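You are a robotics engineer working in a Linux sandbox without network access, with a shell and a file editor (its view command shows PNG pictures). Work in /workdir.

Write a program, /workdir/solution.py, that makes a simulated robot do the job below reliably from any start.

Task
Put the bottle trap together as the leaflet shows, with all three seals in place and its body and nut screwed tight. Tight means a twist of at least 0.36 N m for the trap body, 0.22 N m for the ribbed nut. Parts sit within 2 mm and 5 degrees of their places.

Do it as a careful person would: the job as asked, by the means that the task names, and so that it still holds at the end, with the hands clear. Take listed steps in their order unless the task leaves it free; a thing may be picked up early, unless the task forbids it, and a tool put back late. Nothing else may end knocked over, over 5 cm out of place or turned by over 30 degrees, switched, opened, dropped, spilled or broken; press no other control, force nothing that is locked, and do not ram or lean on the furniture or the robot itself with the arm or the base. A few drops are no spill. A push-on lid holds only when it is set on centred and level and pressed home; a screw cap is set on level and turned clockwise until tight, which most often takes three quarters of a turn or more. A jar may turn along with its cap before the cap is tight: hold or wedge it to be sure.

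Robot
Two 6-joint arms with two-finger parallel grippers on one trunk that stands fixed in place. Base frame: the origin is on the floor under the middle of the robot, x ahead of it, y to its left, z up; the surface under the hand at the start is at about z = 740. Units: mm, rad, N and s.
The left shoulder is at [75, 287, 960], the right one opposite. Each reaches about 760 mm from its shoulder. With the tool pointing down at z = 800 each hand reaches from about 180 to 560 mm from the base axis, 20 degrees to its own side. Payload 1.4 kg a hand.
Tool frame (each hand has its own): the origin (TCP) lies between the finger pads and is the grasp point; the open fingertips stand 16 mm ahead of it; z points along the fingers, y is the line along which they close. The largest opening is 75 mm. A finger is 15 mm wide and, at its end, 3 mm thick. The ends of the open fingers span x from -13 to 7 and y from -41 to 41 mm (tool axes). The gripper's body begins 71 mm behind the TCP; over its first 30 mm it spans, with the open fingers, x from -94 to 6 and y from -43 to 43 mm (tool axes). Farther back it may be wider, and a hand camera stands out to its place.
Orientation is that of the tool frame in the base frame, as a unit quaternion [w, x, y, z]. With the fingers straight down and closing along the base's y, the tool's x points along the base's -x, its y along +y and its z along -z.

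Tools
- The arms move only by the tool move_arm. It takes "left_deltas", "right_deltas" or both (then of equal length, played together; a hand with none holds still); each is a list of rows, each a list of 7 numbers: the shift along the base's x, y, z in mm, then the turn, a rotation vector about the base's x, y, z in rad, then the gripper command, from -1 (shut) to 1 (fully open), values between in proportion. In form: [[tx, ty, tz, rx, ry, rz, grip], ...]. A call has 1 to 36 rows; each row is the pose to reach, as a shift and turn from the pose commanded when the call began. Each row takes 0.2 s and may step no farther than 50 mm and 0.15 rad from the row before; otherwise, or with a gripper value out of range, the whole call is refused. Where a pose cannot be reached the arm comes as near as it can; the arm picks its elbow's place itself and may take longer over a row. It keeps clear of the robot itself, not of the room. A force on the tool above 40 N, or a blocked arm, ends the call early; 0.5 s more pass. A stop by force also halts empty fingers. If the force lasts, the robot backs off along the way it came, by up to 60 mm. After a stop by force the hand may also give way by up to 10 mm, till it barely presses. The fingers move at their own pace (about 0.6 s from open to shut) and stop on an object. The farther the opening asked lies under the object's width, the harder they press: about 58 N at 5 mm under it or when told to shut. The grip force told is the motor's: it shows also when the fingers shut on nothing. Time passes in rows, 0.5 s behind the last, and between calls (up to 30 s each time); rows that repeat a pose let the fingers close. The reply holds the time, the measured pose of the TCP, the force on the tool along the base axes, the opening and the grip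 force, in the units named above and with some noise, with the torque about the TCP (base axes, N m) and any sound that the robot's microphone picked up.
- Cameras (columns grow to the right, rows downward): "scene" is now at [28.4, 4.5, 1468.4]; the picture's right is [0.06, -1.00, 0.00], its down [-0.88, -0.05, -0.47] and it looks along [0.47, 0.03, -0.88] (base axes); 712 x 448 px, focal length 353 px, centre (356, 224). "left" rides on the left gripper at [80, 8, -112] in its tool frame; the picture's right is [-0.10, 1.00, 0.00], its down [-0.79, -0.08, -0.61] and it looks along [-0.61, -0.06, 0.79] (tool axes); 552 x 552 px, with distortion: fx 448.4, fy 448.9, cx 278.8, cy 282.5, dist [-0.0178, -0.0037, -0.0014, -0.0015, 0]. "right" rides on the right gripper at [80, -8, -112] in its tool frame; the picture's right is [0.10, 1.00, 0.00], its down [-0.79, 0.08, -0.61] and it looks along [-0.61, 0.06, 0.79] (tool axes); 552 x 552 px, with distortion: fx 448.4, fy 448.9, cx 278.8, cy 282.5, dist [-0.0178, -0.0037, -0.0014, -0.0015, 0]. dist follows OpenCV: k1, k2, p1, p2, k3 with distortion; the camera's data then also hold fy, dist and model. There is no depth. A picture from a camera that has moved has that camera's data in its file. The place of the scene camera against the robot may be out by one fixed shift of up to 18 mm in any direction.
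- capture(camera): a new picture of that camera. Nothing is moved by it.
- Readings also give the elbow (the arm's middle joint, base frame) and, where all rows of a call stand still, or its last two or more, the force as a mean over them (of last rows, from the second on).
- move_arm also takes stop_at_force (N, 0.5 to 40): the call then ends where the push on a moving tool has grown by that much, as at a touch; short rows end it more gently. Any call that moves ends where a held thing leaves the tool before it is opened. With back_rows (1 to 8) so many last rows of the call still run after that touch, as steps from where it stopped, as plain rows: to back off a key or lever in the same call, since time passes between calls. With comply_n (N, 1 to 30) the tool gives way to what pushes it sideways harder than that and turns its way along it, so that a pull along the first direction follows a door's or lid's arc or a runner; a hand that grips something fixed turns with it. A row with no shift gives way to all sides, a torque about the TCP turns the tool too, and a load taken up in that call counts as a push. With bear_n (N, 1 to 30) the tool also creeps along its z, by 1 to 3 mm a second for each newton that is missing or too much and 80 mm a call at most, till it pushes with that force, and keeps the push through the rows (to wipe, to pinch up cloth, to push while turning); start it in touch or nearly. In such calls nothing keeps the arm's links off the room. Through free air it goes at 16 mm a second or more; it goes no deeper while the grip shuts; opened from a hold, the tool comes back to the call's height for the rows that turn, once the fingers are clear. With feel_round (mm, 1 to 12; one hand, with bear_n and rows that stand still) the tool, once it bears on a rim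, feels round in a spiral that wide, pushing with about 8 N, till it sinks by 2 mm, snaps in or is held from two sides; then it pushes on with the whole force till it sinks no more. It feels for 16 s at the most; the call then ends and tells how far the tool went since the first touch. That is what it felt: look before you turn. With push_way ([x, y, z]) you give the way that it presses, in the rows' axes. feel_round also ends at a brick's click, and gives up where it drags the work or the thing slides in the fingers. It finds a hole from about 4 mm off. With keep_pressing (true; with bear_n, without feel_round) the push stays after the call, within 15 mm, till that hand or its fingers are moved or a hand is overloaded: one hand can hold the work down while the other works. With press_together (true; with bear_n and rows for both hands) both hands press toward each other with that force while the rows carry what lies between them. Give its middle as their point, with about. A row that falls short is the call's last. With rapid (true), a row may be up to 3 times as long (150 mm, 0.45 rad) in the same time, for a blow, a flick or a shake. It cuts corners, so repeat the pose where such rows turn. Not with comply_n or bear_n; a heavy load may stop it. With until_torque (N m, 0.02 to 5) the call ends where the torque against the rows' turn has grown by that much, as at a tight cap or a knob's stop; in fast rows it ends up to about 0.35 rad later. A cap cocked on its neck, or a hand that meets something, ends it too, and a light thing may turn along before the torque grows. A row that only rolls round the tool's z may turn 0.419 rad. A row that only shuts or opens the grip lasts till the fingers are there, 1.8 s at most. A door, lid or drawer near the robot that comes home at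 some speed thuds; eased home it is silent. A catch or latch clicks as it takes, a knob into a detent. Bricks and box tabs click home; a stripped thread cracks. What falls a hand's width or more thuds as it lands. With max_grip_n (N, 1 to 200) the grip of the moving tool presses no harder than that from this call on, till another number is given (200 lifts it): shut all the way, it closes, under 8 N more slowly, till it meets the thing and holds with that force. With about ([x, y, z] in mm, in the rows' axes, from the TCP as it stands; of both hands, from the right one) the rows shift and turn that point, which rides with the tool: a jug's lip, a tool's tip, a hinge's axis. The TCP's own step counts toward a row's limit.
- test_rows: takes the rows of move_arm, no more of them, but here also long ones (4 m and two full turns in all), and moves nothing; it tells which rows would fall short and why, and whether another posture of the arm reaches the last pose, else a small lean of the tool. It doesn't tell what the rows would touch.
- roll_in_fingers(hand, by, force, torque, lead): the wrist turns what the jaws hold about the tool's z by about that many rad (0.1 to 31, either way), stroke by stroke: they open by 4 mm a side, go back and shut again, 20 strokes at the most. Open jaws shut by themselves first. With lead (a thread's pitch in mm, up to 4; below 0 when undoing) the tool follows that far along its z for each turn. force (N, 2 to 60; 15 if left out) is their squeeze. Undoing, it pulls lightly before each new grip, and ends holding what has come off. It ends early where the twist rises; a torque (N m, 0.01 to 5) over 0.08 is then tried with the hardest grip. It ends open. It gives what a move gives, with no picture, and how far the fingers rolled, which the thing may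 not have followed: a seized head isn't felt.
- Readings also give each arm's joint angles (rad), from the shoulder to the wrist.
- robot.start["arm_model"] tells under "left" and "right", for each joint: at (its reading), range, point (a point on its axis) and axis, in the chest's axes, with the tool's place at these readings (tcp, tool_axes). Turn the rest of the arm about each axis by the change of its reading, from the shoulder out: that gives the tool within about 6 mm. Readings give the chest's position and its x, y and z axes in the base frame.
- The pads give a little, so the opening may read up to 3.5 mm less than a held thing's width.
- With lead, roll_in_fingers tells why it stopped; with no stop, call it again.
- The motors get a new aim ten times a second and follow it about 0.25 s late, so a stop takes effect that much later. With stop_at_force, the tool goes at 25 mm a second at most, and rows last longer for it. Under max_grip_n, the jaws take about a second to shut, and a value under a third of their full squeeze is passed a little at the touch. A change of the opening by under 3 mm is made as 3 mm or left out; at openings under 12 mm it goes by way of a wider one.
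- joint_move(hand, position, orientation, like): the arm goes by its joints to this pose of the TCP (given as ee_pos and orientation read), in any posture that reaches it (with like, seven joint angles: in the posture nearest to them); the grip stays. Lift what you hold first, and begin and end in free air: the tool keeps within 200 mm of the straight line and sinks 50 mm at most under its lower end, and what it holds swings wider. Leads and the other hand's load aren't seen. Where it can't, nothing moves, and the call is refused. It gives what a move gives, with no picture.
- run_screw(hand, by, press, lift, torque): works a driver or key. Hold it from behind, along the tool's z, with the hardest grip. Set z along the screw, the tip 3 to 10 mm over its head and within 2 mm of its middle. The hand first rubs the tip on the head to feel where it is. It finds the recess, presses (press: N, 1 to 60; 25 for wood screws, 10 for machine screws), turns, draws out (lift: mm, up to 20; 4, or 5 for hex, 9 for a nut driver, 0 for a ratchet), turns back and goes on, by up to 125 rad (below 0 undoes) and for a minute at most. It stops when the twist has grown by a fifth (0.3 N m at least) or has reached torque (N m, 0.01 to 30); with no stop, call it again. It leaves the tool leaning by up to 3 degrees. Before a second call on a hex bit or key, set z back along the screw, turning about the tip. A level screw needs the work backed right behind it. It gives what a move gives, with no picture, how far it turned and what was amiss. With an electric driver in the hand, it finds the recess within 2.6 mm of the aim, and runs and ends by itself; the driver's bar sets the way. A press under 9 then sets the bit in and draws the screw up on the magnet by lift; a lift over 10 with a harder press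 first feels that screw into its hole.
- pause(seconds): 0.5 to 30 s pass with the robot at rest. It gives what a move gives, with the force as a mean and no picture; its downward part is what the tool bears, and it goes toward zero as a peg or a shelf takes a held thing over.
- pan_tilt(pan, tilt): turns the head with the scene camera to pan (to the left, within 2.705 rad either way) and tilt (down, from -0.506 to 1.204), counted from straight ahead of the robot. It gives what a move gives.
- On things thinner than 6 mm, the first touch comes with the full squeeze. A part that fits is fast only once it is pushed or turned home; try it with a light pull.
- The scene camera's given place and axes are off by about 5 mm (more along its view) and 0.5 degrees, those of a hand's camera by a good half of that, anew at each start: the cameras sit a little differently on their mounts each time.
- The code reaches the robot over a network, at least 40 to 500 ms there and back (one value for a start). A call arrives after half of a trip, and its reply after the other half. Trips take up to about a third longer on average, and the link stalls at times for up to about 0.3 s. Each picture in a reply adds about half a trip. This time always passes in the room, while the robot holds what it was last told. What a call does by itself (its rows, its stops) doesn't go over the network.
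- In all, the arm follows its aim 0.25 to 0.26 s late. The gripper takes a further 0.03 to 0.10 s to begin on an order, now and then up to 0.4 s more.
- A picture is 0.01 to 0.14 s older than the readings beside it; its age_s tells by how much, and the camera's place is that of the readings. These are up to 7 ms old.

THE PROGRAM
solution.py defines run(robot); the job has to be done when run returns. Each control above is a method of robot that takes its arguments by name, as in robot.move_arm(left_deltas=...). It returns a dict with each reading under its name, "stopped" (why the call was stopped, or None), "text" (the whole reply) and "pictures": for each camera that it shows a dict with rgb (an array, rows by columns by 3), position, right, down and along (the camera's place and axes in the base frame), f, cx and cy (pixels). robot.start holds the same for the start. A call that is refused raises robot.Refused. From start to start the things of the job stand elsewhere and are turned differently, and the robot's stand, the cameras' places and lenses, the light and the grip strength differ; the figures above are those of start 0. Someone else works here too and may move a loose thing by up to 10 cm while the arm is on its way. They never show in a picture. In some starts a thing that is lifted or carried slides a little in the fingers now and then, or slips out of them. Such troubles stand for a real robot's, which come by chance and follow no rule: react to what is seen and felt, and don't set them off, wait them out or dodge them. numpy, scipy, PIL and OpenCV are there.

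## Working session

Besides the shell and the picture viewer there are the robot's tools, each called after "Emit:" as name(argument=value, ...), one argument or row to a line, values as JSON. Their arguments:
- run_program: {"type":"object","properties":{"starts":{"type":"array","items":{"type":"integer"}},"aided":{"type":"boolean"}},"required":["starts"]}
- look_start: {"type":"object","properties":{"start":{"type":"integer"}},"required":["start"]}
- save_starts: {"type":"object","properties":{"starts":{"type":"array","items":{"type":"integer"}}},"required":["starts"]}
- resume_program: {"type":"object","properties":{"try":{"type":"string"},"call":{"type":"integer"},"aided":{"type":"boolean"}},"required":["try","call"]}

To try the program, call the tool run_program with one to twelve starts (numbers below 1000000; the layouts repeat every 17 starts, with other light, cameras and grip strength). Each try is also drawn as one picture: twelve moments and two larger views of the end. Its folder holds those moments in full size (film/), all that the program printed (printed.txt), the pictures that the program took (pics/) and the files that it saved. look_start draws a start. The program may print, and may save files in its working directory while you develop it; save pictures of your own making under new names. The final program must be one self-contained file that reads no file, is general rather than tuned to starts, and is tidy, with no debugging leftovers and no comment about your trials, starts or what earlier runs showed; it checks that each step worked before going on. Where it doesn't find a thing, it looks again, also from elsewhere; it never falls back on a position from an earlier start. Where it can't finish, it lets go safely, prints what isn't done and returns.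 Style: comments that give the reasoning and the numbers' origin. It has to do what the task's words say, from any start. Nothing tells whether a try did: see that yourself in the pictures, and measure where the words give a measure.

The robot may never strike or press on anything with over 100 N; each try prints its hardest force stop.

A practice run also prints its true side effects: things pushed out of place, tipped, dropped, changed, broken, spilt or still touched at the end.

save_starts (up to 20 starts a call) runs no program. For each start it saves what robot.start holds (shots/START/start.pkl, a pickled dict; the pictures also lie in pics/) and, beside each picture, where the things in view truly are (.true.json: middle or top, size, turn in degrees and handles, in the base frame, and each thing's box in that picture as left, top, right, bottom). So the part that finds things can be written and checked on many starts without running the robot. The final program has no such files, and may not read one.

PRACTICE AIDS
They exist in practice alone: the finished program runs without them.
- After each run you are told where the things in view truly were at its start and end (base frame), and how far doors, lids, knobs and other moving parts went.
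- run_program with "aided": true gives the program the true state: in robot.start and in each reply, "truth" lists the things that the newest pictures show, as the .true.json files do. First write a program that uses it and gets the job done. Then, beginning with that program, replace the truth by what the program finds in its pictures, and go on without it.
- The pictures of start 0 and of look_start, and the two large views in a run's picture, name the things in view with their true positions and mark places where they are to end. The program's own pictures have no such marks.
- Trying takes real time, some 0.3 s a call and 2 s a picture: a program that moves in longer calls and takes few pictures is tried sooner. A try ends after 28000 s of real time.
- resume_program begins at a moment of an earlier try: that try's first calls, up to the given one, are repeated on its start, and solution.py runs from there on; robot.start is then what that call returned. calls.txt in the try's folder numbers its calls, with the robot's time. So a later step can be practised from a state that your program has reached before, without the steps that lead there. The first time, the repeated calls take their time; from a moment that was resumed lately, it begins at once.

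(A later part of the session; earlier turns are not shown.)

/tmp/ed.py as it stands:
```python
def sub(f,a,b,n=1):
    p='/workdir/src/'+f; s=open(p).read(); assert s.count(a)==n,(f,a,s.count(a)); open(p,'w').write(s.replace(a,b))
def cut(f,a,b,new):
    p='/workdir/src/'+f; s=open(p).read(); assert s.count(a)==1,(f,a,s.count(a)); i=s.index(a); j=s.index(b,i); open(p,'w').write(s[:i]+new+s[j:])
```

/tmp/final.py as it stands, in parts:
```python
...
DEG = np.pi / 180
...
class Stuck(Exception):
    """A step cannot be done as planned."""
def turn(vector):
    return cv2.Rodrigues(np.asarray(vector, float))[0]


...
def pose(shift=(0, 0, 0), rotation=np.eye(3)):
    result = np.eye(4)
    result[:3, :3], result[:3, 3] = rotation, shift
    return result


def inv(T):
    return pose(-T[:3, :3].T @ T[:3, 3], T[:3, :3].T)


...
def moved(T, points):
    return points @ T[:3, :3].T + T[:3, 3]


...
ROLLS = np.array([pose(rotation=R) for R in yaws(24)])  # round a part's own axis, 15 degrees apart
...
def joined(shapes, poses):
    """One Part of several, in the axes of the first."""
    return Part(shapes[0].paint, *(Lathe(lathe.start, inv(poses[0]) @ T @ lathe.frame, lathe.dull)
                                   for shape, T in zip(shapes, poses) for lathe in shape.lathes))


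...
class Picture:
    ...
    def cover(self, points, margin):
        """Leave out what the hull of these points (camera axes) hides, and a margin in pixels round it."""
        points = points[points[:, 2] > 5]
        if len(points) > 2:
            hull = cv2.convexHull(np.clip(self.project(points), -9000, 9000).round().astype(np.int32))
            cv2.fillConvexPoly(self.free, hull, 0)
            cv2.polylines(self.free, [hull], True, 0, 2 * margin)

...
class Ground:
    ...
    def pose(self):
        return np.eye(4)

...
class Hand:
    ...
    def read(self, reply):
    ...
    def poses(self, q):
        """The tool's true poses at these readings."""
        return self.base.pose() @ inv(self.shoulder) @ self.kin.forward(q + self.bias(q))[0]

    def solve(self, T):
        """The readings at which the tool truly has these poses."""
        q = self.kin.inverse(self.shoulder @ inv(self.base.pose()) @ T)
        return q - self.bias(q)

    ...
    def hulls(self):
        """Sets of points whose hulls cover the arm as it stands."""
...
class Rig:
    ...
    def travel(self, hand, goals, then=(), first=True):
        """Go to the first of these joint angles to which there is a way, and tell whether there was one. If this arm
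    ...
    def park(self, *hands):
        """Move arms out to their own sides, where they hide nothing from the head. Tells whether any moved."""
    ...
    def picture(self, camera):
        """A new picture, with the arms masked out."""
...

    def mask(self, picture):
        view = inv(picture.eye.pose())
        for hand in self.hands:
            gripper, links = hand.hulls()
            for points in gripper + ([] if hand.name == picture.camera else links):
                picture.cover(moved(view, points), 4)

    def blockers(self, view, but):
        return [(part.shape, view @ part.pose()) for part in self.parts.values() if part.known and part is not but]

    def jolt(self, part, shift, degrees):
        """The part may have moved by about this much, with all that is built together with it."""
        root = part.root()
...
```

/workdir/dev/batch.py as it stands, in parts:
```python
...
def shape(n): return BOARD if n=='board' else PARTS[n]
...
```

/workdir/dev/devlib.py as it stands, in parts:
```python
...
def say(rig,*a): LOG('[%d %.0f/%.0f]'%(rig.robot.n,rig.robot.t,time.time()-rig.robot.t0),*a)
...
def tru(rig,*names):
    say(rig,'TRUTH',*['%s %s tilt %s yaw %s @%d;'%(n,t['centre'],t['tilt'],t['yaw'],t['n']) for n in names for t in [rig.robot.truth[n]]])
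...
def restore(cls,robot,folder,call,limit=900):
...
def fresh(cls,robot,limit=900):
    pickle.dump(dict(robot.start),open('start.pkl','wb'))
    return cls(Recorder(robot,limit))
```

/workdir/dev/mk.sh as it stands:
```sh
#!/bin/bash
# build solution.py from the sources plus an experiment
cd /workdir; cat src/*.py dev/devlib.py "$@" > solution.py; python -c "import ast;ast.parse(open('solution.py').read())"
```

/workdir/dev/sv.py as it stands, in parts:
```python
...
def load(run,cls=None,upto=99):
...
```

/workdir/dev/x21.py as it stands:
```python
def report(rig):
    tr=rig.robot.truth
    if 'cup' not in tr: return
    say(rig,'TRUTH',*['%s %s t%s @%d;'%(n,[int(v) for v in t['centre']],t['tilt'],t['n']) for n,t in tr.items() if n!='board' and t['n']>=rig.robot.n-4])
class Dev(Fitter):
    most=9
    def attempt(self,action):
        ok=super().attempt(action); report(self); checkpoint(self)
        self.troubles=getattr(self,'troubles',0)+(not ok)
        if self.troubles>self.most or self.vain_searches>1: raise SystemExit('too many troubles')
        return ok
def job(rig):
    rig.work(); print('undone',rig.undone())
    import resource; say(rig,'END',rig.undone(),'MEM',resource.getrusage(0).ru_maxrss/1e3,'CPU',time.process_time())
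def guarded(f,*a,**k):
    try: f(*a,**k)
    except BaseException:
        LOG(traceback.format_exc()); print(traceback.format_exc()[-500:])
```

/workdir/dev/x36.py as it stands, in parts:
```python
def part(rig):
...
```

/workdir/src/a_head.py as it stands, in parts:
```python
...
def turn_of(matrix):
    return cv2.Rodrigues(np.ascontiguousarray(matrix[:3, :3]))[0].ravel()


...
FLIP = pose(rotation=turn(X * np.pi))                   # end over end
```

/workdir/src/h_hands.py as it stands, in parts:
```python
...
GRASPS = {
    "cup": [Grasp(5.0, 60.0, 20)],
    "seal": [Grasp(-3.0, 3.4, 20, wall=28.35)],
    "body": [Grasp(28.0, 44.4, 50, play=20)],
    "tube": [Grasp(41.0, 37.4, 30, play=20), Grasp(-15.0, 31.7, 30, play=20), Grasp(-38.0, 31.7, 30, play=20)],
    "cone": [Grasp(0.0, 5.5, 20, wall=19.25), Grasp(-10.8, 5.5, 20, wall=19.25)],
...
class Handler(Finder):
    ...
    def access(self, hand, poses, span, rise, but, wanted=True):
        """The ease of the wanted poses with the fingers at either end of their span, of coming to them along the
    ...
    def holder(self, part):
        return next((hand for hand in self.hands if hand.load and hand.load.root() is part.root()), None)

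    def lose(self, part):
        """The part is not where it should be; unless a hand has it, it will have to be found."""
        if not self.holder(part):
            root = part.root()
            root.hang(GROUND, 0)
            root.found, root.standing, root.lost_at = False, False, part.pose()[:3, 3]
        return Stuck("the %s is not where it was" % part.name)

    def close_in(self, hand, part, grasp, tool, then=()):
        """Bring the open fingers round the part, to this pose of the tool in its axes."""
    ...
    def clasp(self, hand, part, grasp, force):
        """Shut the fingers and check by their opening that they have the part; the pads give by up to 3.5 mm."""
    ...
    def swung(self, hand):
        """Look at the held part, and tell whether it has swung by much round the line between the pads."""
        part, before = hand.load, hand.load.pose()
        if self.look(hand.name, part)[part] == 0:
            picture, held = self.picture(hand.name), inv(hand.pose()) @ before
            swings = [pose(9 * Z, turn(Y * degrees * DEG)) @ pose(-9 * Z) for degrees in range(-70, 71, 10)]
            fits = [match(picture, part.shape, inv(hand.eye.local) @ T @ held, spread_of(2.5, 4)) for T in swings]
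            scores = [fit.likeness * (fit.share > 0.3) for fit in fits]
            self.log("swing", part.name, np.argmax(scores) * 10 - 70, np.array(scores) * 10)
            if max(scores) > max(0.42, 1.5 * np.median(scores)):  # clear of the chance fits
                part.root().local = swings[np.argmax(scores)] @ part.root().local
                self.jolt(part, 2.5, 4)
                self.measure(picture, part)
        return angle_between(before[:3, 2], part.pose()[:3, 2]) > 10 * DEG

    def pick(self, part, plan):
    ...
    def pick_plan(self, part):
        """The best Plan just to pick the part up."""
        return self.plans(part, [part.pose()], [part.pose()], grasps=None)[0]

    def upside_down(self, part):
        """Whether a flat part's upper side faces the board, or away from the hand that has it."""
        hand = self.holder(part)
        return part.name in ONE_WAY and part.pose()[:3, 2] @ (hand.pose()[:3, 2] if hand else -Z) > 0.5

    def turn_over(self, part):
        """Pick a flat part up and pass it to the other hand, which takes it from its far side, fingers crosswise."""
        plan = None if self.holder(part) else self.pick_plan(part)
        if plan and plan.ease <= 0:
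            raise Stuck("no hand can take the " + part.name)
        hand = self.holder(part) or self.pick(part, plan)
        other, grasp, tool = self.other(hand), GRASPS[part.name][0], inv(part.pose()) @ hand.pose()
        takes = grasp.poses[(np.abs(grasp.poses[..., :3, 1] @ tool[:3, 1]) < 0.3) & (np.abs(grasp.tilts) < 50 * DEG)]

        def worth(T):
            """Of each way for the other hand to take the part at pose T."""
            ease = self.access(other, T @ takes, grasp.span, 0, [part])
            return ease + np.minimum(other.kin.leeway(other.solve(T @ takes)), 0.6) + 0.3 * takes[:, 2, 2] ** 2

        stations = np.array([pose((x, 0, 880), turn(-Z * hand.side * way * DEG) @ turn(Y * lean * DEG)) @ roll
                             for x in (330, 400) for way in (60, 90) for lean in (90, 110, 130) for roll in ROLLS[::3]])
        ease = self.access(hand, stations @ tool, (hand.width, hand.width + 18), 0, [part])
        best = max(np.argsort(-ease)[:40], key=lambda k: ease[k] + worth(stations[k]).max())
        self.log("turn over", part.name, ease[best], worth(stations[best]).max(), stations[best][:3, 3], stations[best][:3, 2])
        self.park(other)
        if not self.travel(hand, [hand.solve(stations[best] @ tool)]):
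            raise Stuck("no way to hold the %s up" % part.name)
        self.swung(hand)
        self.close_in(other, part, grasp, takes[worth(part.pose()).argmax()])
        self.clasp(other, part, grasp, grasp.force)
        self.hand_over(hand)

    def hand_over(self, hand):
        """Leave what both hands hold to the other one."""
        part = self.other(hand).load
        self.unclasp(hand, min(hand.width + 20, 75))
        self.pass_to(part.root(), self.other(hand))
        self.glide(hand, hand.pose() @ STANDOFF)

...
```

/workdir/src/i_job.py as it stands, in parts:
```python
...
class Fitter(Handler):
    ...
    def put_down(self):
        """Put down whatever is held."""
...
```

```bash
cd /workdir; cat > /tmp/e1.py <<'EOF'
exec(open('/tmp/ed.py').read())
cut('f_rig.py','    def mask(self, picture):','    def blockers(','''    def mask(self, picture):
        view = inv(picture.eye.pose())
        facing = self.hands[0].pose()[:3, 2] @ self.hands[1].pose()[:3, 2] < -0.5
        for hand in self.hands:
            gripper, links = hand.hulls()
            # What one hand holds out to the other is seen in front of its arm.
            depth = (view @ hand.load.pose())[2, 3] + 10 if facing and hand.load else np.inf
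            for points in gripper + ([] if hand.name == picture.camera else links):
                if hand.name == picture.camera or moved(view, points)[:, 2].min() < depth:
                    picture.cover(moved(view, points), 4)

''')
cut('h_hands.py','    def turn_over(self, part):','    def hand_over(','''    def turn_over(self, part):
        """Pick a flat part up and pass it to the other hand, which takes it from its far side, fingers crosswise."""
        plan = None if self.holder(part) else self.pick_plan(part)
        if plan and plan.ease <= 0:
            raise Stuck("no hand can take the " + part.name)
        hand = self.holder(part) or self.pick(part, plan)
        other, grasp, tool = self.other(hand), GRASPS[part.name][0], inv(part.pose()) @ hand.pose()
        # With the tool tilted by more than this, the part could not be set down on the board.
        takes = grasp.poses[(np.abs(grasp.poses[..., :3, 1] @ tool[:3, 1]) < 0.3)
                            & (grasp.tilts > -50 * DEG) & (grasp.tilts < 35 * DEG)]
        stations = np.array([pose((x, y, 910), turn(-Z * hand.side * way * DEG) @ turn(Y * lean * DEG)) @ ROLLS[::2]
                             for x in (300, 350, 400) for y in (-100, 0, 100) for way in (75, 90, 105, 120)
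                             for lean in (90, 110)]).reshape(-1, 4, 4)
        giving = self.access(hand, stations @ tool, (hand.width, hand.width + 18), 0, [part])
        stations, giving = stations[giving > 0.2], giving[giving > 0.2]
        ease = np.minimum(giving, [self.access(other, T @ takes, grasp.span, 0, [part]).max() for T in stations])
        self.log("turn over", part.name, len(ease), ease.max(initial=-9))
        self.park(other)
        if not self.travel(hand, hand.solve(stations[np.argsort(-ease)[:3]] @ tool)):
            raise Stuck("no way to hold the %s up" % part.name)
        self.swung(hand)
        ease = self.access(other, part.pose() @ takes, grasp.span, 0, [part])
        self.close_in(other, part, grasp, takes[np.argmax(ease * (1 + 0.3 * takes[:, 2, 2] ** 2))])
        self.clasp(other, part, grasp, grasp.force)
        self.hand_over(hand)

''')
sub('h_hands.py','''            if max(scores) > max(0.42, 1.5 * np.median(scores)):  # clear of the chance fits
''','''            chance = 0.42 if part.shape.paint == "plain" else 0.6  # the most that a wrong pose scores
            if max(scores) > max(chance, 1.5 * np.median(scores)):
''')
EOF
python /tmp/e1.py; python dev/final.py /tmp/final.py; sed -n '/class Fingers/,/^$/p' src/b_shapes.py; grep -n "corners" -A14 src/b_shapes.py | head -60; cat dev/devlib.py
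```

```text
unused in edges {'step'}
unused in edges {'step', 'eye'}
unused in edges {'step', 'eye'}
2454 lines; over 120: []
class Fingers:
    """The outline of both fingers as the hand's own camera sees it, in tool axes."""
    # (x, distance outward from the pad, z), triangulated from pictures at several openings.
    PAD_SIDE = [(6, 0.1, 14.2), (-5.5, 0.1, 13.9), (-15.7, 0.2, 2.2), (-26.5, 0.8, -9.5), (-36.2, 1.4, -21.7)]
    BACK_SIDE = [(6.5, 2.7, 14.2), (6.7, 4.1, 7.2), (6.8, 5.4, -0.8), (7.1, 7.4, -11.8), (7.3, 12, -24.8),
                 (7.6, 17.2, -38.8)]

6:    """A solid of revolution about z, from its closed (radius, height) outline, counter-clockwise. The corners
7-    listed in dull show no edge in a picture."""
8-
9-    def __init__(self, outline, frame=np.eye(4), dull=()):
10-        self.frame, self.dull = frame, dull
11-        self.start = np.array(outline, float)
12-        self.run = np.roll(self.start, -1, axis=0) - self.start
13-        self.normal = unit(self.run[:, ::-1] * [1, -1])
14-
15-    def distance(self, points):
16-        """From points to the surface."""
17-        points = moved(inv(self.frame), points)
18-        away = np.stack([np.hypot(points[..., 0], points[..., 1]), points[..., 2]], axis=-1)[..., None, :] - self.start
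19-        share = np.clip(np.sum(away * self.run, axis=-1) / np.sum(self.run ** 2, axis=-1), 0, 1)
20-        return np.sqrt(np.sum((away - share[..., None] * self.run) ** 2, axis=-1).min(axis=-1))
--
78:def line_edges(corners, outward, step):
79-    """Edge rows along a polyline."""
80-    rows = []
81:    for a, b in zip(corners[:-1], corners[1:]):
82-        a, b = np.array(a, float), np.array(b, float)
83-        count = max(1, int(np.linalg.norm(b - a) / step))
84-        rows += [[a + (b - a) * (k + 0.5) / count, unit(b - a), outward] for k in range(count)]
85-    return np.array(rows, float)
86-
87-
88-class Part:
89-    """A rigid thing made of lathes. Its origin lies on its axis at half height; z points up when it is fitted."""
90-
91-    def __init__(self, paint, *lathes):
92-        self.paint, self.lathes = paint, lathes
93-        self.radius, self.half = lathes[0].start.max(axis=0)
94-        self.reach = max(np.linalg.norm(lathe.start, axis=1).max() for lathe in lathes)
95-        self.skin = np.vstack([lathe.skin() for lathe in lathes])
--
199:    def corners(self):
200-        """Sets of points whose hulls cover each finger, in two pieces, and the carriage behind them."""
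201-        tip = self.PAD_SIDE[:4] + self.BACK_SIDE[:4] + [(7, 0, -12), (-27, 6, -11), (-6, 2.7, 14.5)]
202-        root = [(x, y, z) for z, back, thick in ((-10, -28, 7.4), (-36, -48, 17), (-50, -93, 28), (-66, -93, 28))
203-                for x in (back, 7.5) for y in (1, thick)]
204-        carriage = [(x, y, z) for x in (-94, -2) for y in (-60, 60) for z in (-61, -95)]
205-        return [self.place(piece, side) for piece in (tip, root) for side in (1, -1)] + [np.array(carriage, float)]
206-
207-
208-def ring_outline(radius, half_width, half_height):
209-    a = np.linspace(0, 2 * np.pi, 16, endpoint=False)
210-    return np.c_[radius + half_width * np.cos(a), half_height * np.sin(a)]
211-
212-
213-# Outlines measured in close-up pictures of the parts.

# ---- development only
import pickle,time,os,traceback
np.set_printoptions(precision=1,suppress=True,linewidth=200)
NAMES={'trap cup':'cup','cup seal':'seal','trap body':'body','dip tube':'tube','cone washer':'cone','ribbed nut':'nut','inlet pipe':'pipe','flat washer':'washer','trap parts board':'board'}
SS=np.array([1,1,1,DEG,DEG,DEG])
def LOG(*a):
    with open('log.txt','a') as f: print(*[round(float(x),2) if isinstance(x,(float,np.floating)) else x for x in a],file=f)
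class Recorder:
    def __init__(s,robot,limit=900,keep=True):
        s.r=robot; s.start=robot.start; s.n=0; s.limit=limit; s.truth={}; s.t=0; s.t0=time.time(); s.keep=keep; s.Refused=robot.Refused
        s.note('start',{},robot.start)
    def note(s,name,kw,r):
        s.t=r.get('time_s',s.t)
        for t in r.get('truth',[]):
            if t['name'] in NAMES: s.truth[NAMES[t['name']]]=dict(t,n=s.n)
        if s.keep:
            with open('replies.pkl','ab') as f: pickle.dump((name,kw,dict(r)),f)
        ex=[l for l in r.get('text','').split('\n') if l and not l.startswith(('left_','right_','chest','head','time_s','left joints','right joints'))]
        if ex and name not in('capture','start'): LOG('   TEXT',s.n,ex)
    def __getattr__(s,name):
        if name.startswith('__') or name=='r': raise AttributeError(name)
        def call(**kw):
            s.n+=1
            if s.n>s.limit: raise SystemExit('too many calls')
            r=getattr(s.r,name)(**kw); s.note(name,kw,r); return r
        return call
def say(rig,*a): LOG('[%d %.0f/%.0f]'%(rig.robot.n,rig.robot.t,time.time()-rig.robot.t0),*a)
Rig.log=say
def truepose(n,t):
    if n=='board': return pose(t['centre'][:2]+[750],turn(Z*t['yaw']*DEG))
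    R=turn(Z*t['yaw']*DEG)@turn(X*t['tilt']*DEG)
    return pose(t['centre']-13.5*R[:,0]*(n=='body'),R)
def priors(rig):
    tr=rig.robot.truth
    D=rig.board.pose()@inv(truepose('board',tr['board']))
    for n,p in rig.parts.items():
        if n in tr:
            T=D@truepose(n,tr[n]); p.reset(GROUND,T,level_spread(T,4,1 if n=='body' else .5,3 if n=='body' else .3,3)); p.found=True
def tru(rig,*names):
    say(rig,'TRUTH',*['%s %s tilt %s yaw %s @%d;'%(n,t['centre'],t['tilt'],t['yaw'],t['n']) for n in names for t in [rig.robot.truth[n]]])
_mask=Rig.mask
def _keep(self,picture):
    _mask(self,picture); self.last_picture=picture
Rig.mask=_keep
_look=Rig.look
def _looked(self,camera,*things,**kw):
    r=_look(self,camera,*things,**kw); P=self.last_picture
    im=np.clip(P.rgb*(150/max(np.percentile(P.rgb,90),1)),0,255).astype(np.uint8); im=cv2.resize(im,None,fx=2,fy=2)
    view=inv(P.eye.pose())
    for t in [self.board,*self.parts.values()]:
        if t.known:
            for u,v in Outline(P,t.shape,view@t.pose(),self.blockers(view,t)).pixels:
                cv2.circle(im,(int(round(2*u+.5)),int(round(2*v+.5))),1,(0,255,0) if r.get(t) else (255,0,255),-1)
    cv2.imwrite('o%03d.jpg'%self.robot.n,im[:,:,::-1],[1,85])
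    with open('looks.pkl','ab') as f: pickle.dump(dict(n=self.robot.n,camera=camera,f=P.f,centre=P.centre,rgb=P.rgb.astype(np.float16),free=np.packbits(P.free),poses={k:view@t.pose() for k,t in self.parts.items() if t.known},quality={t.name:q for t,q in r.items()}),f)
    return r
Rig.look=_looked
def frames(rig):
    d={'ground':GROUND,'board':rig.board,'leaflet':rig.leaflet,**rig.parts}
    for h in rig.hands: d.update({h.name:h,h.name+'_base':h.base})
    d.update({k+'_eye':e for k,e in rig.eyes.items()})
    return d
def checkpoint(rig):
    F=frames(rig); name={id(v):k for k,v in F.items()}
    def pack(o): return {k:('@',name[id(v)]) if id(v) in name else v for k,v in vars(o).items() if id(v) in name or v is None or isinstance(v,(set,np.ndarray,float,int,bool,np.floating,np.bool_))}
    st={k:pack(o) for k,o in F.items()}; st['rig']=pack(rig)
    pickle.dump((st,rig.world.cov,rig.robot.n,rig.robot.truth),open('cp%03d.pkl'%rig.robot.n,'wb')); say(rig,'CHECKPOINT')
def restore(cls,robot,folder,call,limit=900):
    st,cov,n,truth=pickle.load(open('/workdir/runs/%s/cp%03d.pkl'%(folder,call),'rb'))
    k=folder.split('start')[1]; first=pickle.load(open('/workdir/runs/%s/start.pkl'%folder,'rb'))
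    rec=Recorder(robot,limit); rec.start=first; rec.n=n; rec.truth=truth
    pickle.dump(first,open('start.pkl','wb'))
    rig=cls(rec); F=frames(rig); F['rig']=rig
    for k,d in st.items():
        for a,v in d.items(): setattr(F[k],a,F[v[1]] if isinstance(v,tuple) else v)
    rig.world.cov=cov
    for h in rig.hands: h.tool=None
    return rig
def fresh(cls,robot,limit=900):
    pickle.dump(dict(robot.start),open('start.pkl','wb'))
    return cls(Recorder(robot,limit))
```

```bash
cd /workdir; cat > dev/x36.py <<'EOF'
def part(rig):
    rig.attempt(rig.advance); rig.attempt(rig.advance)
    for name in ('cone','nut'):
        p=rig.parts[name]
        # flip it by pretending that it is upside down
        p.local=p.local@FLIP; keep=p.shape; p.shape=joined([keep,keep],[np.eye(4),FLIP]); p.shape.lathes=p.shape.lathes[1:]
        G=GRASPS[name]; GRASPS[name]=[G[0].__class__(G[1].tip+14-{'cone':3,'nut':6}[name],G[0].width,G[0].force,G[0].wall),G[0].__class__(G[0].tip*-1-14,G[0].width,G[0].force,G[0].wall)]
        ok=rig.attempt(lambda:(rig.turn_over(p),rig.put_down()))
        if not ok: rig.attempt(rig.put_down)
        p.shape=keep; GRASPS[name]=G
        say(rig,'FLIPPED',name,ok); tru(rig,name)
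        rig.lose(p); rig.attempt(rig.advance)
        say(rig,'UPSIDE',p.known,rig.upside_down(p))
        for _ in range(3):
            if rig.upside_down(p) and p.known: rig.attempt(lambda:(rig.turn_over(p),rig.put_down()))
        tru(rig,name)
        rig.lose(p); rig.attempt(rig.advance)
        say(rig,'UPSIDE',p.known,rig.upside_down(p))
def run(robot):
    guarded(part,fresh(Dev,robot,400))
EOF
dev/mk.sh dev/x21.py dev/x36.py
```

```text
(no output)
```

Emit:
run_program(
  starts=[1,2],
  aided=true,
)

```text
start 1: the program ran to its end; ended at 276 s after 119 calls; force stops 0; side effects: trap nut is still touched; picture: runs/054_start1/film.png
truly, at the start (base frame, mm): trap cup middle [474.0, -28.0, 777.0], turned -57.0 degrees; cup seal middle [283.0, 85.0, 761.0], turned -84.0 degrees; dip tube middle [234.0, -38.0, 798.0], turned 170.0 degrees; cone washer middle [307.0, -134.0, 763.0], turned -84.0 degrees; inlet pipe middle [436.0, -248.0, 791.0], turned -157.0 degrees; flat washer middle [317.0, -224.0, 761.0], turned -84.0 degrees; trap body middle [404.0, 124.0, 779.0], turned -63.0 degrees; ribbed nut middle [264.0, -293.0, 759.0], turned 14.0 degrees; trap parts board middle [345.0, -24.0, 752.0], turned -84.0 degrees; trap leaflet middle [673.0, -15.0, 873.0], turned -83.0 degrees
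truly, at the end (base frame, mm): trap cup middle [474.0, -28.0, 777.0], turned -57.0 degrees; cup seal middle [283.0, 85.0, 761.0], turned -84.0 degrees; dip tube middle [234.0, -38.0, 798.0], turned 170.0 degrees; cone washer middle [399.0, -637.0, 759.0], turned 173.0 degrees; inlet pipe middle [436.0, -248.0, 791.0], turned -157.0 degrees; flat washer middle [317.0, -223.0, 761.0], turned -84.0 degrees; trap body middle [404.0, 124.0, 779.0], turned -63.0 degrees; ribbed nut middle [252.0, -298.0, 983.0], turned -49.0 degrees; trap parts board middle [345.0, -24.0, 752.0], turned -84.0 degrees
Mishap: the cone is not where it was
Mishap: no way to take the cone to its place
Mishap: the fingers missed the cone
Mishap: the cone is not where it was
Mishap: row 13 steps farther than a row can; nothing moved
Mishap: row 13 steps farther than a row can; nothing moved
Mishap: row 13 steps farther than a row can; nothing moved
Mishap: no way to take the nut to its place
Mishap: row 13 steps farther than a row can; nothing moved
Mishap: row 13 steps farther than a row can; nothing moved
 ~^^^^^^^^
  File "solution.py", line 2602, in part
    if rig.upside_down(p) and p.known: rig.attempt(lambda:(rig.turn_over(p),rig.put_down()))
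                                       ~~~~~~~~~~~^^^^^^^^^^^^^^^^^^^^^^^^^^^^^^^^^^^^^^^^^^
  File "solution.py", line 2579, in attempt
    if self.troubles>self.most or self.vain_searches>1: raise SystemExit('too many troubles')
                                                        ^^^^^^^^^^^^^^^^^^^^^^^^^^^^^^^^^^^^^
SystemExit: too many troubles

start 2: the program ran to its end; ended at 478 s after 250 calls; force stops 0; side effects: trap cone is still touched; picture: runs/054_start2/film.png
truly, at the start (base frame, mm): trap cup middle [295.0, 143.0, 777.0], turned -113.0 degrees; cup seal middle [317.0, 254.0, 761.0], turned -96.0 degrees; dip tube middle [405.0, 174.0, 798.0], turned 169.0 degrees; cone washer middle [294.0, 35.0, 763.0], turned -96.0 degrees; inlet pipe middle [392.0, -138.0, 791.0], turned 28.0 degrees; flat washer middle [285.0, -54.0, 761.0], turned -96.0 degrees; trap body middle [491.0, 130.0, 773.0], turned -67.0 degrees; ribbed nut middle [370.0, 330.0, 759.0], turned -31.0 degrees; trap parts board middle [355.0, 135.0, 752.0], turned -96.0 degrees; trap leaflet middle [683.0, 97.0, 873.0], turned -83.0 degrees
truly, at the end (base frame, mm): trap cup middle [296.0, 143.0, 777.0], turned -113.0 degrees; cup seal middle [317.0, 254.0, 761.0], turned -96.0 degrees; dip tube middle [405.0, 173.0, 798.0], turned 169.0 degrees; cone washer middle [284.0, 190.0, 961.0], turned 38.0 degrees; inlet pipe middle [392.0, -138.0, 791.0], turned 28.0 degrees; flat washer middle [285.0, -54.0, 761.0], turned -96.0 degrees; trap body middle [491.0, 130.0, 773.0], turned -67.0 degrees; ribbed nut middle [382.0, 311.0, 759.0], turned -49.0 degrees; trap parts board middle [355.0, 135.0, 752.0], turned -96.0 degrees; trap leaflet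 middle [683.0, 97.0, 873.0], turned -83.0 degrees
Mishap: the cone is not where it was
Mishap: no way to take the cone to its place
Mishap: the cone is not where it was
Mishap: the cone is not where it was
Mishap: a part slipped out of the fingers
Mishap: not found: cone
Mishap: the nut is not where it was
Mishap: row 1 steps farther than a row can; nothing moved
Mishap: row 1 steps farther than a row can; nothing moved
```

```bash
cd /workdir; grep -v "TRUTH.*cup\|CHECKPOINT" runs/054_start1/log.txt | cut -c1-220 | sed -n 20,140p
```

```text
[27 73/91] found nut 0.64 [ 258.3 -110.4    7.8] [-0.3  0.1 10. ] [(0.43, 'nut'), (0.36, 'nut'), (0.34, 'nut')]
[29 78/95] snapshot [ 37.  122.3  15. ] 370 38 right
[32 86/103] snapshot [ 17.  128.3  23.5] 260 26 right
[32 86/104] found cup 0.74 [ 18.5 127.1  25.7] [-0.  0. 10.] [(0.45, 'pipe'), (0.32, 'pipe')]
[34 90/108] snapshot [197.1 162.   15. ] 370 22 right
[36 94/114] snapshot [233.6  67.1  39.6] 260 15 right
[36 94/115] found pipe 0.7 [233.7  65.3  39.3] [ 0. -0. 10.] [(0.32, 'pipe')]
[38 99/120] close in cone 0.84
[40 102/124] close in cone 0.8
[42 107/130] clasp cone 6.6 34.1
[44 109/135] held cone [  2.4   0.5  -4.6 -10.1  -2.5  -1.4]
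[44 109/136] turn over cone 85 0.58
[48 123/165] close in cone 0.86
[50 126/172] close in cone 0.78
[53 133/184] clasp cone 0.6 50.4
[55 137/188] TROUBLE Stuck('the cone is not where it was') False
[56 138/190] carry cone -3.69
[56 138/190] TROUBLE Stuck('no way to take the cone to its place') False
[56 138/190] FLIPPED cone False
[56 138/190] TRUTH cone [302.0, -99.0, 911.0] tilt 89 yaw 16.0 @56;
[57 140/193] UPSIDE True True
[57 140/193] turn over cone 99 0.5
[61 149/210] swing cone 60 [2.5 2.6 2.6 2.7 1.7 3.7 3.7 3.4 3.4 3.3 2.9 3.5 4.1 4.3 3.7]
[63 156/221] close in cone 0.86
[65 160/229] close in cone 0.42
[71 172/245] clasp cone 1.7 27.4
[73 176/250] TROUBLE Stuck('the fingers missed the cone') False
[74 177/253] turn over cone 196 1.0
[79 191/282] wide cone 0.43 0.57 [-4.8 14.  -2.9 -0.6  1.9 -0.5]
[79 191/282] close in cone 0.57
   TEXT 81 ['left hand out of reach, approached as far as the arm can: row 1 (row 1: joint 6 at its end (1 is at the shoulder); short by 24.0 mm and 0.087 rad)']
   TEXT 82 ['left hand out of reach, approached as far as the arm can: row 1 (row 1: joint 6 at its end (1 is at the shoulder); short by 10.0 mm and 0.035 rad)']
   TEXT 83 ['left hand out of reach, approached as far as the arm can: row 2 (row 2: joint 6 at its end (1 is at the shoulder); short by 25.0 mm and 0.105 rad)']
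[85 202/304] close in cone 0.66
[91 224/338] clasp cone 0.0 39.0
[93 228/344] TROUBLE Stuck('the cone is not where it was') False
[94 230/348] turn over cone 113 0.66
   TEXT 95 ['left hand out of reach, approached as far as the arm can: row 17 (row 17: joint 4 at its end (1 is at the shoulder); short by 5.0 mm and 0.017 rad)']
   TEXT 98 ['left hand out of reach, approached as far as the arm can: row 1 (row 1: joint 4 at its end (1 is at the shoulder); short by 12.0 mm and 0.052 rad)']
[99 239/368] wide cone 0.45 0.59 [-0.5  0.3 -2.2  5.7  3.9 -0.3]
[99 239/369] close in cone 0.59
[100 239/371] TROUBLE Refused('row 13 steps farther than a row can; nothing moved') False
[100 239/371] TRUTH cone [335.0, 9.0, 919.0] tilt 70 yaw -162.0 @99;
[101 243/374] plan seal 0.71 left tilt 30.0
[103 247/381] TROUBLE Refused('row 13 steps farther than a row can; nothing moved') False
[103 247/381] UPSIDE True True
   TEXT 105 ['heard: thud']
[106 253/392] close in nut 0.68
[108 256/395] close in nut 0.66
[110 261/402] clasp nut 53.0 30.7
[112 263/408] held nut [-0.4  1.   0.4 -0.  -0.2 -5.9]
[112 263/409] turn over nut 163 0.7
[113 263/413] TROUBLE Refused('row 13 steps farther than a row can; nothing moved') False
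[114 267/416] carry nut -4.82
[114 267/416] TROUBLE Stuck('no way to take the nut to its place') False
[114 267/416] FLIPPED nut False
[114 267/416] TRUTH nut [264.0, -293.0, 784.0] tilt 0 yaw 14.0 @114;
[115 269/418] audit cone
[117 272/425] TROUBLE Refused('row 13 steps farther than a row can; nothing moved') False
[117 272/425] UPSIDE True True
[118 275/428] turn over nut 163 0.7
[119 275/430] TROUBLE Refused('row 13 steps farther than a row can; nothing moved') False
Traceback (most recent call last):
  File "solution.py", line 2585, in guarded
    try: f(*a,**k)
         ~^^^^^^^^
  File "solution.py", line 2602, in part
    if rig.upside_down(p) and p.known: rig.attempt(lambda:(rig.turn_over(p),rig.put_down()))
                                       ~~~~~~~~~~~^^^^^^^^^^^^^^^^^^^^^^^^^^^^^^^^^^^^^^^^^^
  File "solution.py", line 2579, in attempt
    if self.troubles>self.most or self.vain_searches>1: raise SystemExit('too many troubles')
                                                        ^^^^^^^^^^^^^^^^^^^^^^^^^^^^^^^^^^^^^
SystemExit: too many troubles
```

```bash
cd /workdir; grep -v "TRUTH.*cup\|CHECKPOINT" runs/054_start2/log.txt | cut -c1-200 | sed -n 20,170p
```

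```text
[26 59/74] found cup 0.7 [ -2.3 -60.4  24.1] [-0. -0. 10.] [(0.47, 'pipe')]
[28 62/78] snapshot [278.4 122.7  15. ] 370 57 right
[30 65/82] snapshot [268.2  64.6  41.6] 260 40 right
[30 65/82] found pipe 0.63 [267.   66.   41.1] [ 0. -0. 10.] []
[32 69/88] close in cone 0.81
[34 71/91] close in cone 0.8
[37 76/97] clasp cone 5.9 37.3
[39 78/100] held cone [ 0.1 -2.7  0.2 -0.   0.6 -2.9]
[39 78/101] turn over cone 157 1.0
[44 92/121] close in cone 0.8
[46 95/126] close in cone 0.81
[50 102/137] clasp cone 0.3 36.2
[52 105/141] TROUBLE Stuck('the cone is not where it was') False
[53 106/143] carry cone -5.99
[53 106/143] TROUBLE Stuck('no way to take the cone to its place') False
[53 106/143] FLIPPED cone False
[53 106/143] TRUTH cone [400.0, 102.0, 910.0] tilt 90 yaw -178.0 @53;
[54 108/144] UPSIDE True True
[54 108/145] turn over cone 164 1.0
[59 118/163] close in cone 0.0
[59 118/163] TROUBLE Stuck('the cone is not where it was') False
[60 121/167] turn over cone 161 1.0
[65 132/185] wide cone 0.04 0.47 [ 8.1 -5.6 -0.2  9.6 -9.8 -1. ]
[65 132/185] close in cone 0.47
[67 134/191] wide cone 0.44 0.58 [10.8  5.  -1.8 -1.6  5.9  1.7]
[67 134/191] close in cone 0.58
[71 141/202] clasp cone 0.0 25.6
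[73 144/207] TROUBLE Stuck('the cone is not where it was') False
[74 146/211] turn over cone 166 1.0
[78 152/226] swing cone 60 [0.9 0.9 0.9 1.4 1.3 1.5 1.6 3.3 3.1 2.4 2.  2.2 4.  4.  3.1]
[80 158/234] close in cone 0.47
[82 160/238] close in cone 0.48
[86 168/250] clasp cone 8.0 27.7
   TEXT 88 ['stopped in row 1 (left hand): the held thing left the tool; the commanded pose is now the measured one']
[88 170/253] TROUBLE Stuck('a part slipped out of the fingers') False
[88 170/253] TRUTH cone [376.0, 108.0, 900.0] tilt 97 yaw 143.0 @88;
[93 179/267] snapshot [ 83.7 -24.8  15. ] 370 44 left
[95 182/274] snapshot [-44.5  41.2  15. ] 370 14 left
[97 185/280] snapshot [172.2 -95.3  15. ] 370 1 right
[99 188/285] snapshot [-93.2 116.3  15. ] 370 0 left
[101 191/292] snapshot [-280.  -119.9   15. ] 370 203 left
[103 194/299] snapshot [-280.   80.   15.] 370 163 left
[105 199/309] snapshot [   0.  -119.9   15. ] 370 136 left
[107 201/313] snapshot [ 200.  -119.9   15. ] 370 96 right
[109 204/319] snapshot [239.9 120.5  15. ] 370 67 right
[111 207/326] snapshot [-200.1  120.7   15. ] 370 43 left
[113 211/333] snapshot [319.9 120.8  15. ] 370 32 right
[115 214/339] snapshot [ 39.9 160.7  15. ] 370 24 left
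[117 217/346] snapshot [  80.  -199.3   15. ] 370 19 left
[119 219/351] snapshot [200.  -39.3  15. ] 370 16 right
[121 224/361] snapshot [-360.  -199.4   15. ] 370 10 left
[123 227/367] snapshot [279.9 200.8  15. ] 370 7 right
[125 232/372] snapshot [ -80.1 -119.1   15. ] 370 5 left
[127 235/377] snapshot [-360.1    0.9   15. ] 370 4 left
[129 238/384] snapshot [-40.1 201.   15. ] 370 3 left
[131 241/390] snapshot [159.9  41.1  15. ] 370 2 right
[133 246/399] snapshot [359.9 201.1  15. ] 370 0 right
[135 249/406] snapshot [-280.1 -119.    15. ] 370 202 left
[137 252/411] snapshot [-280.1  121.    15. ] 370 174 left
[139 254/417] snapshot [-80.1 121.   15. ] 370 149 left
[141 257/424] snapshot [ 119.9 -119.    15. ] 370 113 left
[143 261/430] snapshot [279.9 121.1  15. ] 370 84 right
[145 264/435] snapshot [ 279.9 -119.    15. ] 370 50 right
[147 266/439] snapshot [ -40.1 -118.8   15. ] 370 37 left
[149 269/444] snapshot [119.9  81.2  15. ] 370 26 left
[151 274/453] snapshot [-360.1 -198.8   15. ] 370 17 left
[153 276/459] snapshot [-360.1   81.2   15. ] 370 13 left
[155 279/464] snapshot [ 239.9 -159.    15. ] 370 11 right
[157 282/471] snapshot [239.9  41.2  15. ] 370 6 right
[159 285/475] snapshot [-160.1   81.5   15. ] 370 3 left
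[161 287/479] snapshot [ 39.9 121.3  15. ] 370 1 left
[163 290/483] snapshot [359.9 201.2  15. ] 370 0 right
[165 295/490] snapshot [-440. -240.   15.] 370 399 left
[167 297/495] snapshot [-440.  -40.   15.] 370 368 left
[169 300/501] snapshot [-440.  160.   15.] 370 328 left
[171 303/507] snapshot [-160.   120.1   15. ] 370 304 left
[174 311/523] snapshot [-120.  -239.9   15. ] 370 263 right
[177 321/536] snapshot [ 79.9 -39.5  15. ] 370 220 left
[179 324/541] snapshot [ 199.9 -119.4   15. ] 370 178 right
[181 328/546] snapshot [280.  200.5  15. ] 370 150 right
[183 335/559] snapshot [400.1 240.5  15. ] 370 127 right
[186 345/578] snapshot [ 439.8 -239.6   15. ] 370 105 left
[189 354/596] snapshot [359.9 -79.6  15. ] 370 80 right
[191 359/605] snapshot [ 40.  160.6  15. ] 370 59 left
[193 362/611] snapshot [-200.1   41.    15. ] 370 42 left
[195 365/617] snapshot [-520.    81.3   15. ] 370 34 left
[197 368/621] snapshot [-480.3 -158.7   15. ] 370 29 left
[199 371/628] snapshot [-359.9  241.1   15. ] 370 26 left
[201 379/643] snapshot [  39.6 -319.3   15. ] 370 21 left
[203 382/649] snapshot [120.  160.6  15. ] 370 19 right
[205 385/655] snapshot [360.1 200.4  15. ] 370 14 right
[208 398/681] snapshot [ 239.7 -319.5   15. ] 370 10 right
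[209 401/689] snapshot [ 519.7 -319.7   15. ] 370 7 None
[211 405/696] snapshot [-400.2 -119.    15. ] 370 6 left
[213 409/704] snapshot [-279.9  280.9   15. ] 370 5 left
[215 412/710] snapshot [-40.1 -39.2  15. ] 370 4 left
[217 415/714] snapshot [ 119.7 -199.3   15. ] 370 3 left
[219 421/722] snapshot [399.9   0.4  15. ] 370 1 right
   TEXT 220 ['right hand out of reach, approached as far as the arm can: row 1 (row 1: the arm would meet the other arm; short by 9.0 mm and 0.017 rad)']
[221 422/725] snapshot [480.2 320.4  15. ] 370 0 right
[221 422/725] TROUBLE Stuck('not found: cone') False
[221 422/725] UPSIDE False False
[224 432/743] close in nut 0.55
[228 437/754] close in nut 0.58
[234 448/787] clasp nut 0.0 3.8
[236 456/806] TROUBLE Stuck('the nut is not where it was') False
[237 458/808] FLIPPED nut False
[237 458/808] TRUTH nut [382.0, 311.0, 759.0] tilt 0 yaw -49.0 @237;
[239 462/815] snapshot [ 83.4 -23.   15. ] 370 44 left
[241 465/822] snapshot [-5.  47.6 15. ] 370 15 left
[243 469/830] snapshot [-49.2  83.   15. ] 370 3 left
[244 469/831] TROUBLE Refused('row 1 steps farther than a row can; nothing moved') False
[244 469/831] UPSIDE False True
[244 469/831] TRUTH nut [382.0, 311.0, 759.0] tilt 0 yaw -49.0 @243;
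[247 474/839] snapshot [ 83.4 -23.   15. ] 370 44 left
[249 477/845] snapshot [-44.7  43.2  15. ] 370 16 left
[250 477/847] TROUBLE Refused('row 1 steps farther than a row can; nothing moved') False
[250 477/847] UPSIDE False True
```

```bash
cd /workdir; cat dev/fake.py | head -40; ls runs/054_start1 runs/054_start2 | grep -v jpg | tr '\n' ' '; cat > /tmp/t1.py <<'EOF'
import sys,os,pickle
os.chdir('/tmp')
src=''.join(open('/workdir/src/'+f).read() for f in sorted(os.listdir('/workdir/src')))+open('/workdir/dev/devlib.py').read()
exec(src)
class R:
    class Refused(Exception): pass
    def __init__(s,run): s.start=pickle.load(open('/workdir/runs/%s/start.pkl'%run,'rb'))
    def move_arm(s,**kw):
        for k,v in kw.items():
            if k.endswith('deltas'):
                v=np.vstack([np.zeros(7),v]); d=np.diff(v,axis=0)
                geo=[np.linalg.norm(turn_of(turn(a[3:6]).T@turn(b[3:6]))) for a,b in zip(v,v[1:])]
                np.set_printoptions(precision=3)
                print(k,'shift',np.linalg.norm(d[:,:3],axis=1)); print('dvec',np.linalg.norm(d[:,3:6],axis=1)); print('geo',np.array(geo)); print('tot',np.linalg.norm(v[:,3:6],axis=1))
        raise SystemExit
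run,call=sys.argv[1],int(sys.argv[2])
rig=restore(Fitter,R(run),run,call)
for h in rig.hands: print(h.name,h.q,h.aim,h.kin.range.T)
rig.park(*[h for h in rig.hands if h.name==sys.argv[3]])
EOF
python /tmp/t1.py 054_start1 113 left; python /tmp/t1.py 054_start2 244 right;  python /tmp/t1.py 054_start2 244 left
```

```text
# a kinematic stand-in for the robot: no pictures beyond the start's
import pickle
class Fake:
    class Refused(Exception): pass
    def __init__(s,k):
        s.start=pickle.load(open(f'/workdir/shots/{k}/start.pkl','rb')); s.last=dict(s.start)
        s.kin={h:Kinematics(s.start['arm_model'][h],np.array([0,0,960.])) for h in('left','right')}
        s.cmd={h:s.kin[h].forward(np.array(s.start[h+'_joint angles'])[JOINTS])[0] for h in s.kin}; s.t=0
    def move_arm(s,**kw):
        s.last=dict(s.last,stopped=None,text='')
        for h in s.kin:
            if h+'_deltas' in kw:
                rows=np.array(kw[h+'_deltas']); assert len(rows)<=36
                d=np.diff(np.vstack([np.zeros(7),rows]),axis=0)
                assert np.linalg.norm(d[:,:3],axis=1).max()<=50
                Rs=[np.eye(3)]+[turn(r[3:6]) for r in rows]
                assert max(np.linalg.norm(turn_of(b@a.T)) for a,b in zip(Rs,Rs[1:]))<.15
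                T=s.cmd[h]; s.cmd[h]=pose(T[:3,3]+rows[-1,:3],Rs[-1]@T[:3,:3])
                q=np.zeros(7); q[JOINTS]=s.kin[h].inverse(s.cmd[h]); s.last[h+'_joint angles']=q.tolist(); n=len(rows)
                s.last[h+'_grip_width']=37.5*(rows[-1,6]+1)
        s.t+=n*.2+.9; s.last['time_s']=s.t
        return s.last
    def pan_tilt(s,**kw): return s.last
    def capture(s,camera): return {'pictures':{camera:s.start['pictures'][camera]}}
runs/054_start1: calls.txt cp011.pkl cp036.pkl cp055.pkl cp056.pkl cp057.pkl cp073.pkl cp093.pkl cp100.pkl cp103.pkl cp113.pkl cp114.pkl cp117.pkl cp119.pkl film film.png log.txt looks.pkl pics printed.txt replies.pkl solution.py start.pkl  runs/054_start2: calls.txt cp013.pkl cp030.pkl cp052.pkl cp053.pkl cp054.pkl cp059.pkl cp073.pkl cp088.pkl cp221.pkl cp236.pkl cp237.pkl cp244.pkl cp250.pkl film film.png log.txt looks.pkl pics printed.txt replies.pkl solution.py start.pkl left [-0.2 -0.2  1.7  1.5  1.3 -0.4] [ 0.3  0.3  2.9 -1.5  0.5 -0.4] [[-2.6 -1.5  0.  -1.5  0.  -2.1]
 [ 3.   2.1  3.1  1.5  3.1  2.1]]
right [ 0.3  0.3  2.4  0.6  1.7 -0.7] [ 0.3  0.3  2.4  0.6  1.7 -0.7] [[-2.6 -1.5  0.  -1.5  0.  -2.1]
 [ 3.   2.1  3.1  1.5  3.1  2.1]]
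left_deltas shift [33.437 30.111 26.822 24.067 22.504 22.734 24.903 28.616 33.285 38.396 43.573 48.534 53.072 23.989 24.974 14.992  4.999]
dvec [0.147 0.147 0.147 0.146 0.145 0.144 0.143 0.142 0.141 0.139 0.138 0.136 0.135 0.108 0.112 0.067 0.022]
geo [0.147 0.147 0.147 0.146 0.145 0.144 0.143 0.142 0.14  0.139 0.137 0.135 0.134 0.105 0.109 0.065 0.022]
tot [0.    0.147 0.294 0.441 0.587 0.732 0.876 1.018 1.159 1.298 1.435 1.569 1.701 1.83  1.926 2.027 2.088 2.108]
left [-0.2  0.3  1.6  1.2  1.   1.8] [-0.2  0.3  1.6  1.2  1.   1.8] [[-2.6 -1.5  0.  -1.5  0.  -2.1]
 [ 3.   2.1  3.1  1.5  3.1  2.1]]
right [ 0.9  0.   1.9  1.4  2.1 -1.5] [ 0.2  0.8  1.   1.2  2.1 -1.7] [[-2.6 -1.5  0.  -1.5  0.  -2.1]
 [ 3.   2.1  3.1  1.5  3.1  2.1]]
right_deltas shift [50.689 48.923 47.134 45.351 43.603 41.921 40.334  9.197 10.898 10.366  9.812  9.239  8.647  8.04   7.419  6.788  6.149  5.508  4.87   4.245  3.645  3.096  2.635  2.322  1.853  1.141  0.392]
dvec [0.078 0.077 0.076 0.075 0.075 0.074 0.074 0.105 0.129 0.129 0.129 0.129 0.129 0.129 0.129 0.129 0.129 0.129 0.129 0.129 0.129 0.129 0.129 0.129 0.108 0.065 0.022]
geo [0.078 0.077 0.076 0.075 0.075 0.074 0.074 0.104 0.129 0.129 0.129 0.129 0.129 0.129 0.129 0.129 0.129 0.129 0.129 0.129 0.129 0.129 0.129 0.129 0.107 0.064 0.021]
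tot [0.    0.078 0.155 0.231 0.306 0.379 0.452 0.524 0.431 0.326 0.244 0.212 0.252 0.338 0.445 0.56  0.68  0.802 0.926 1.051 1.176 1.302 1.429 1.555 1.682 1.788 1.851 1.873]
left [-0.2  0.3  1.6  1.2  1.   1.8] [-0.2  0.3  1.6  1.2  1.   1.8] [[-2.6 -1.5  0.  -1.5  0.  -2.1]
 [ 3.   2.1  3.1  1.5  3.1  2.1]]
right [ 0.9  0.   1.9  1.4  2.1 -1.5] [ 0.2  0.8  1.   1.2  2.1 -1.7] [[-2.6 -1.5  0.  -1.5  0.  -2.1]
 [ 3.   2.1  3.1  1.5  3.1  2.1]]
left_deltas shift [ 6.901  9.773 12.615 13.035 13.423 13.773 14.079 14.336 14.54  14.686 14.771 14.793 14.747 14.635 14.452 11.855  7.013  2.319]
dvec [0.061 0.108 0.135 0.135 0.135 0.135 0.135 0.135 0.135 0.135 0.135 0.135 0.136 0.136 0.137 0.114 0.069 0.023]
geo [0.061 0.108 0.135 0.135 0.135 0.135 0.135 0.135 0.135 0.135 0.135 0.135 0.135 0.135 0.135 0.112 0.067 0.022]
tot [0.    0.061 0.169 0.303 0.438 0.573 0.707 0.841 0.975 1.109 1.242 1.374 1.506 1.637 1.768 1.898 2.005 2.069 2.091]
```

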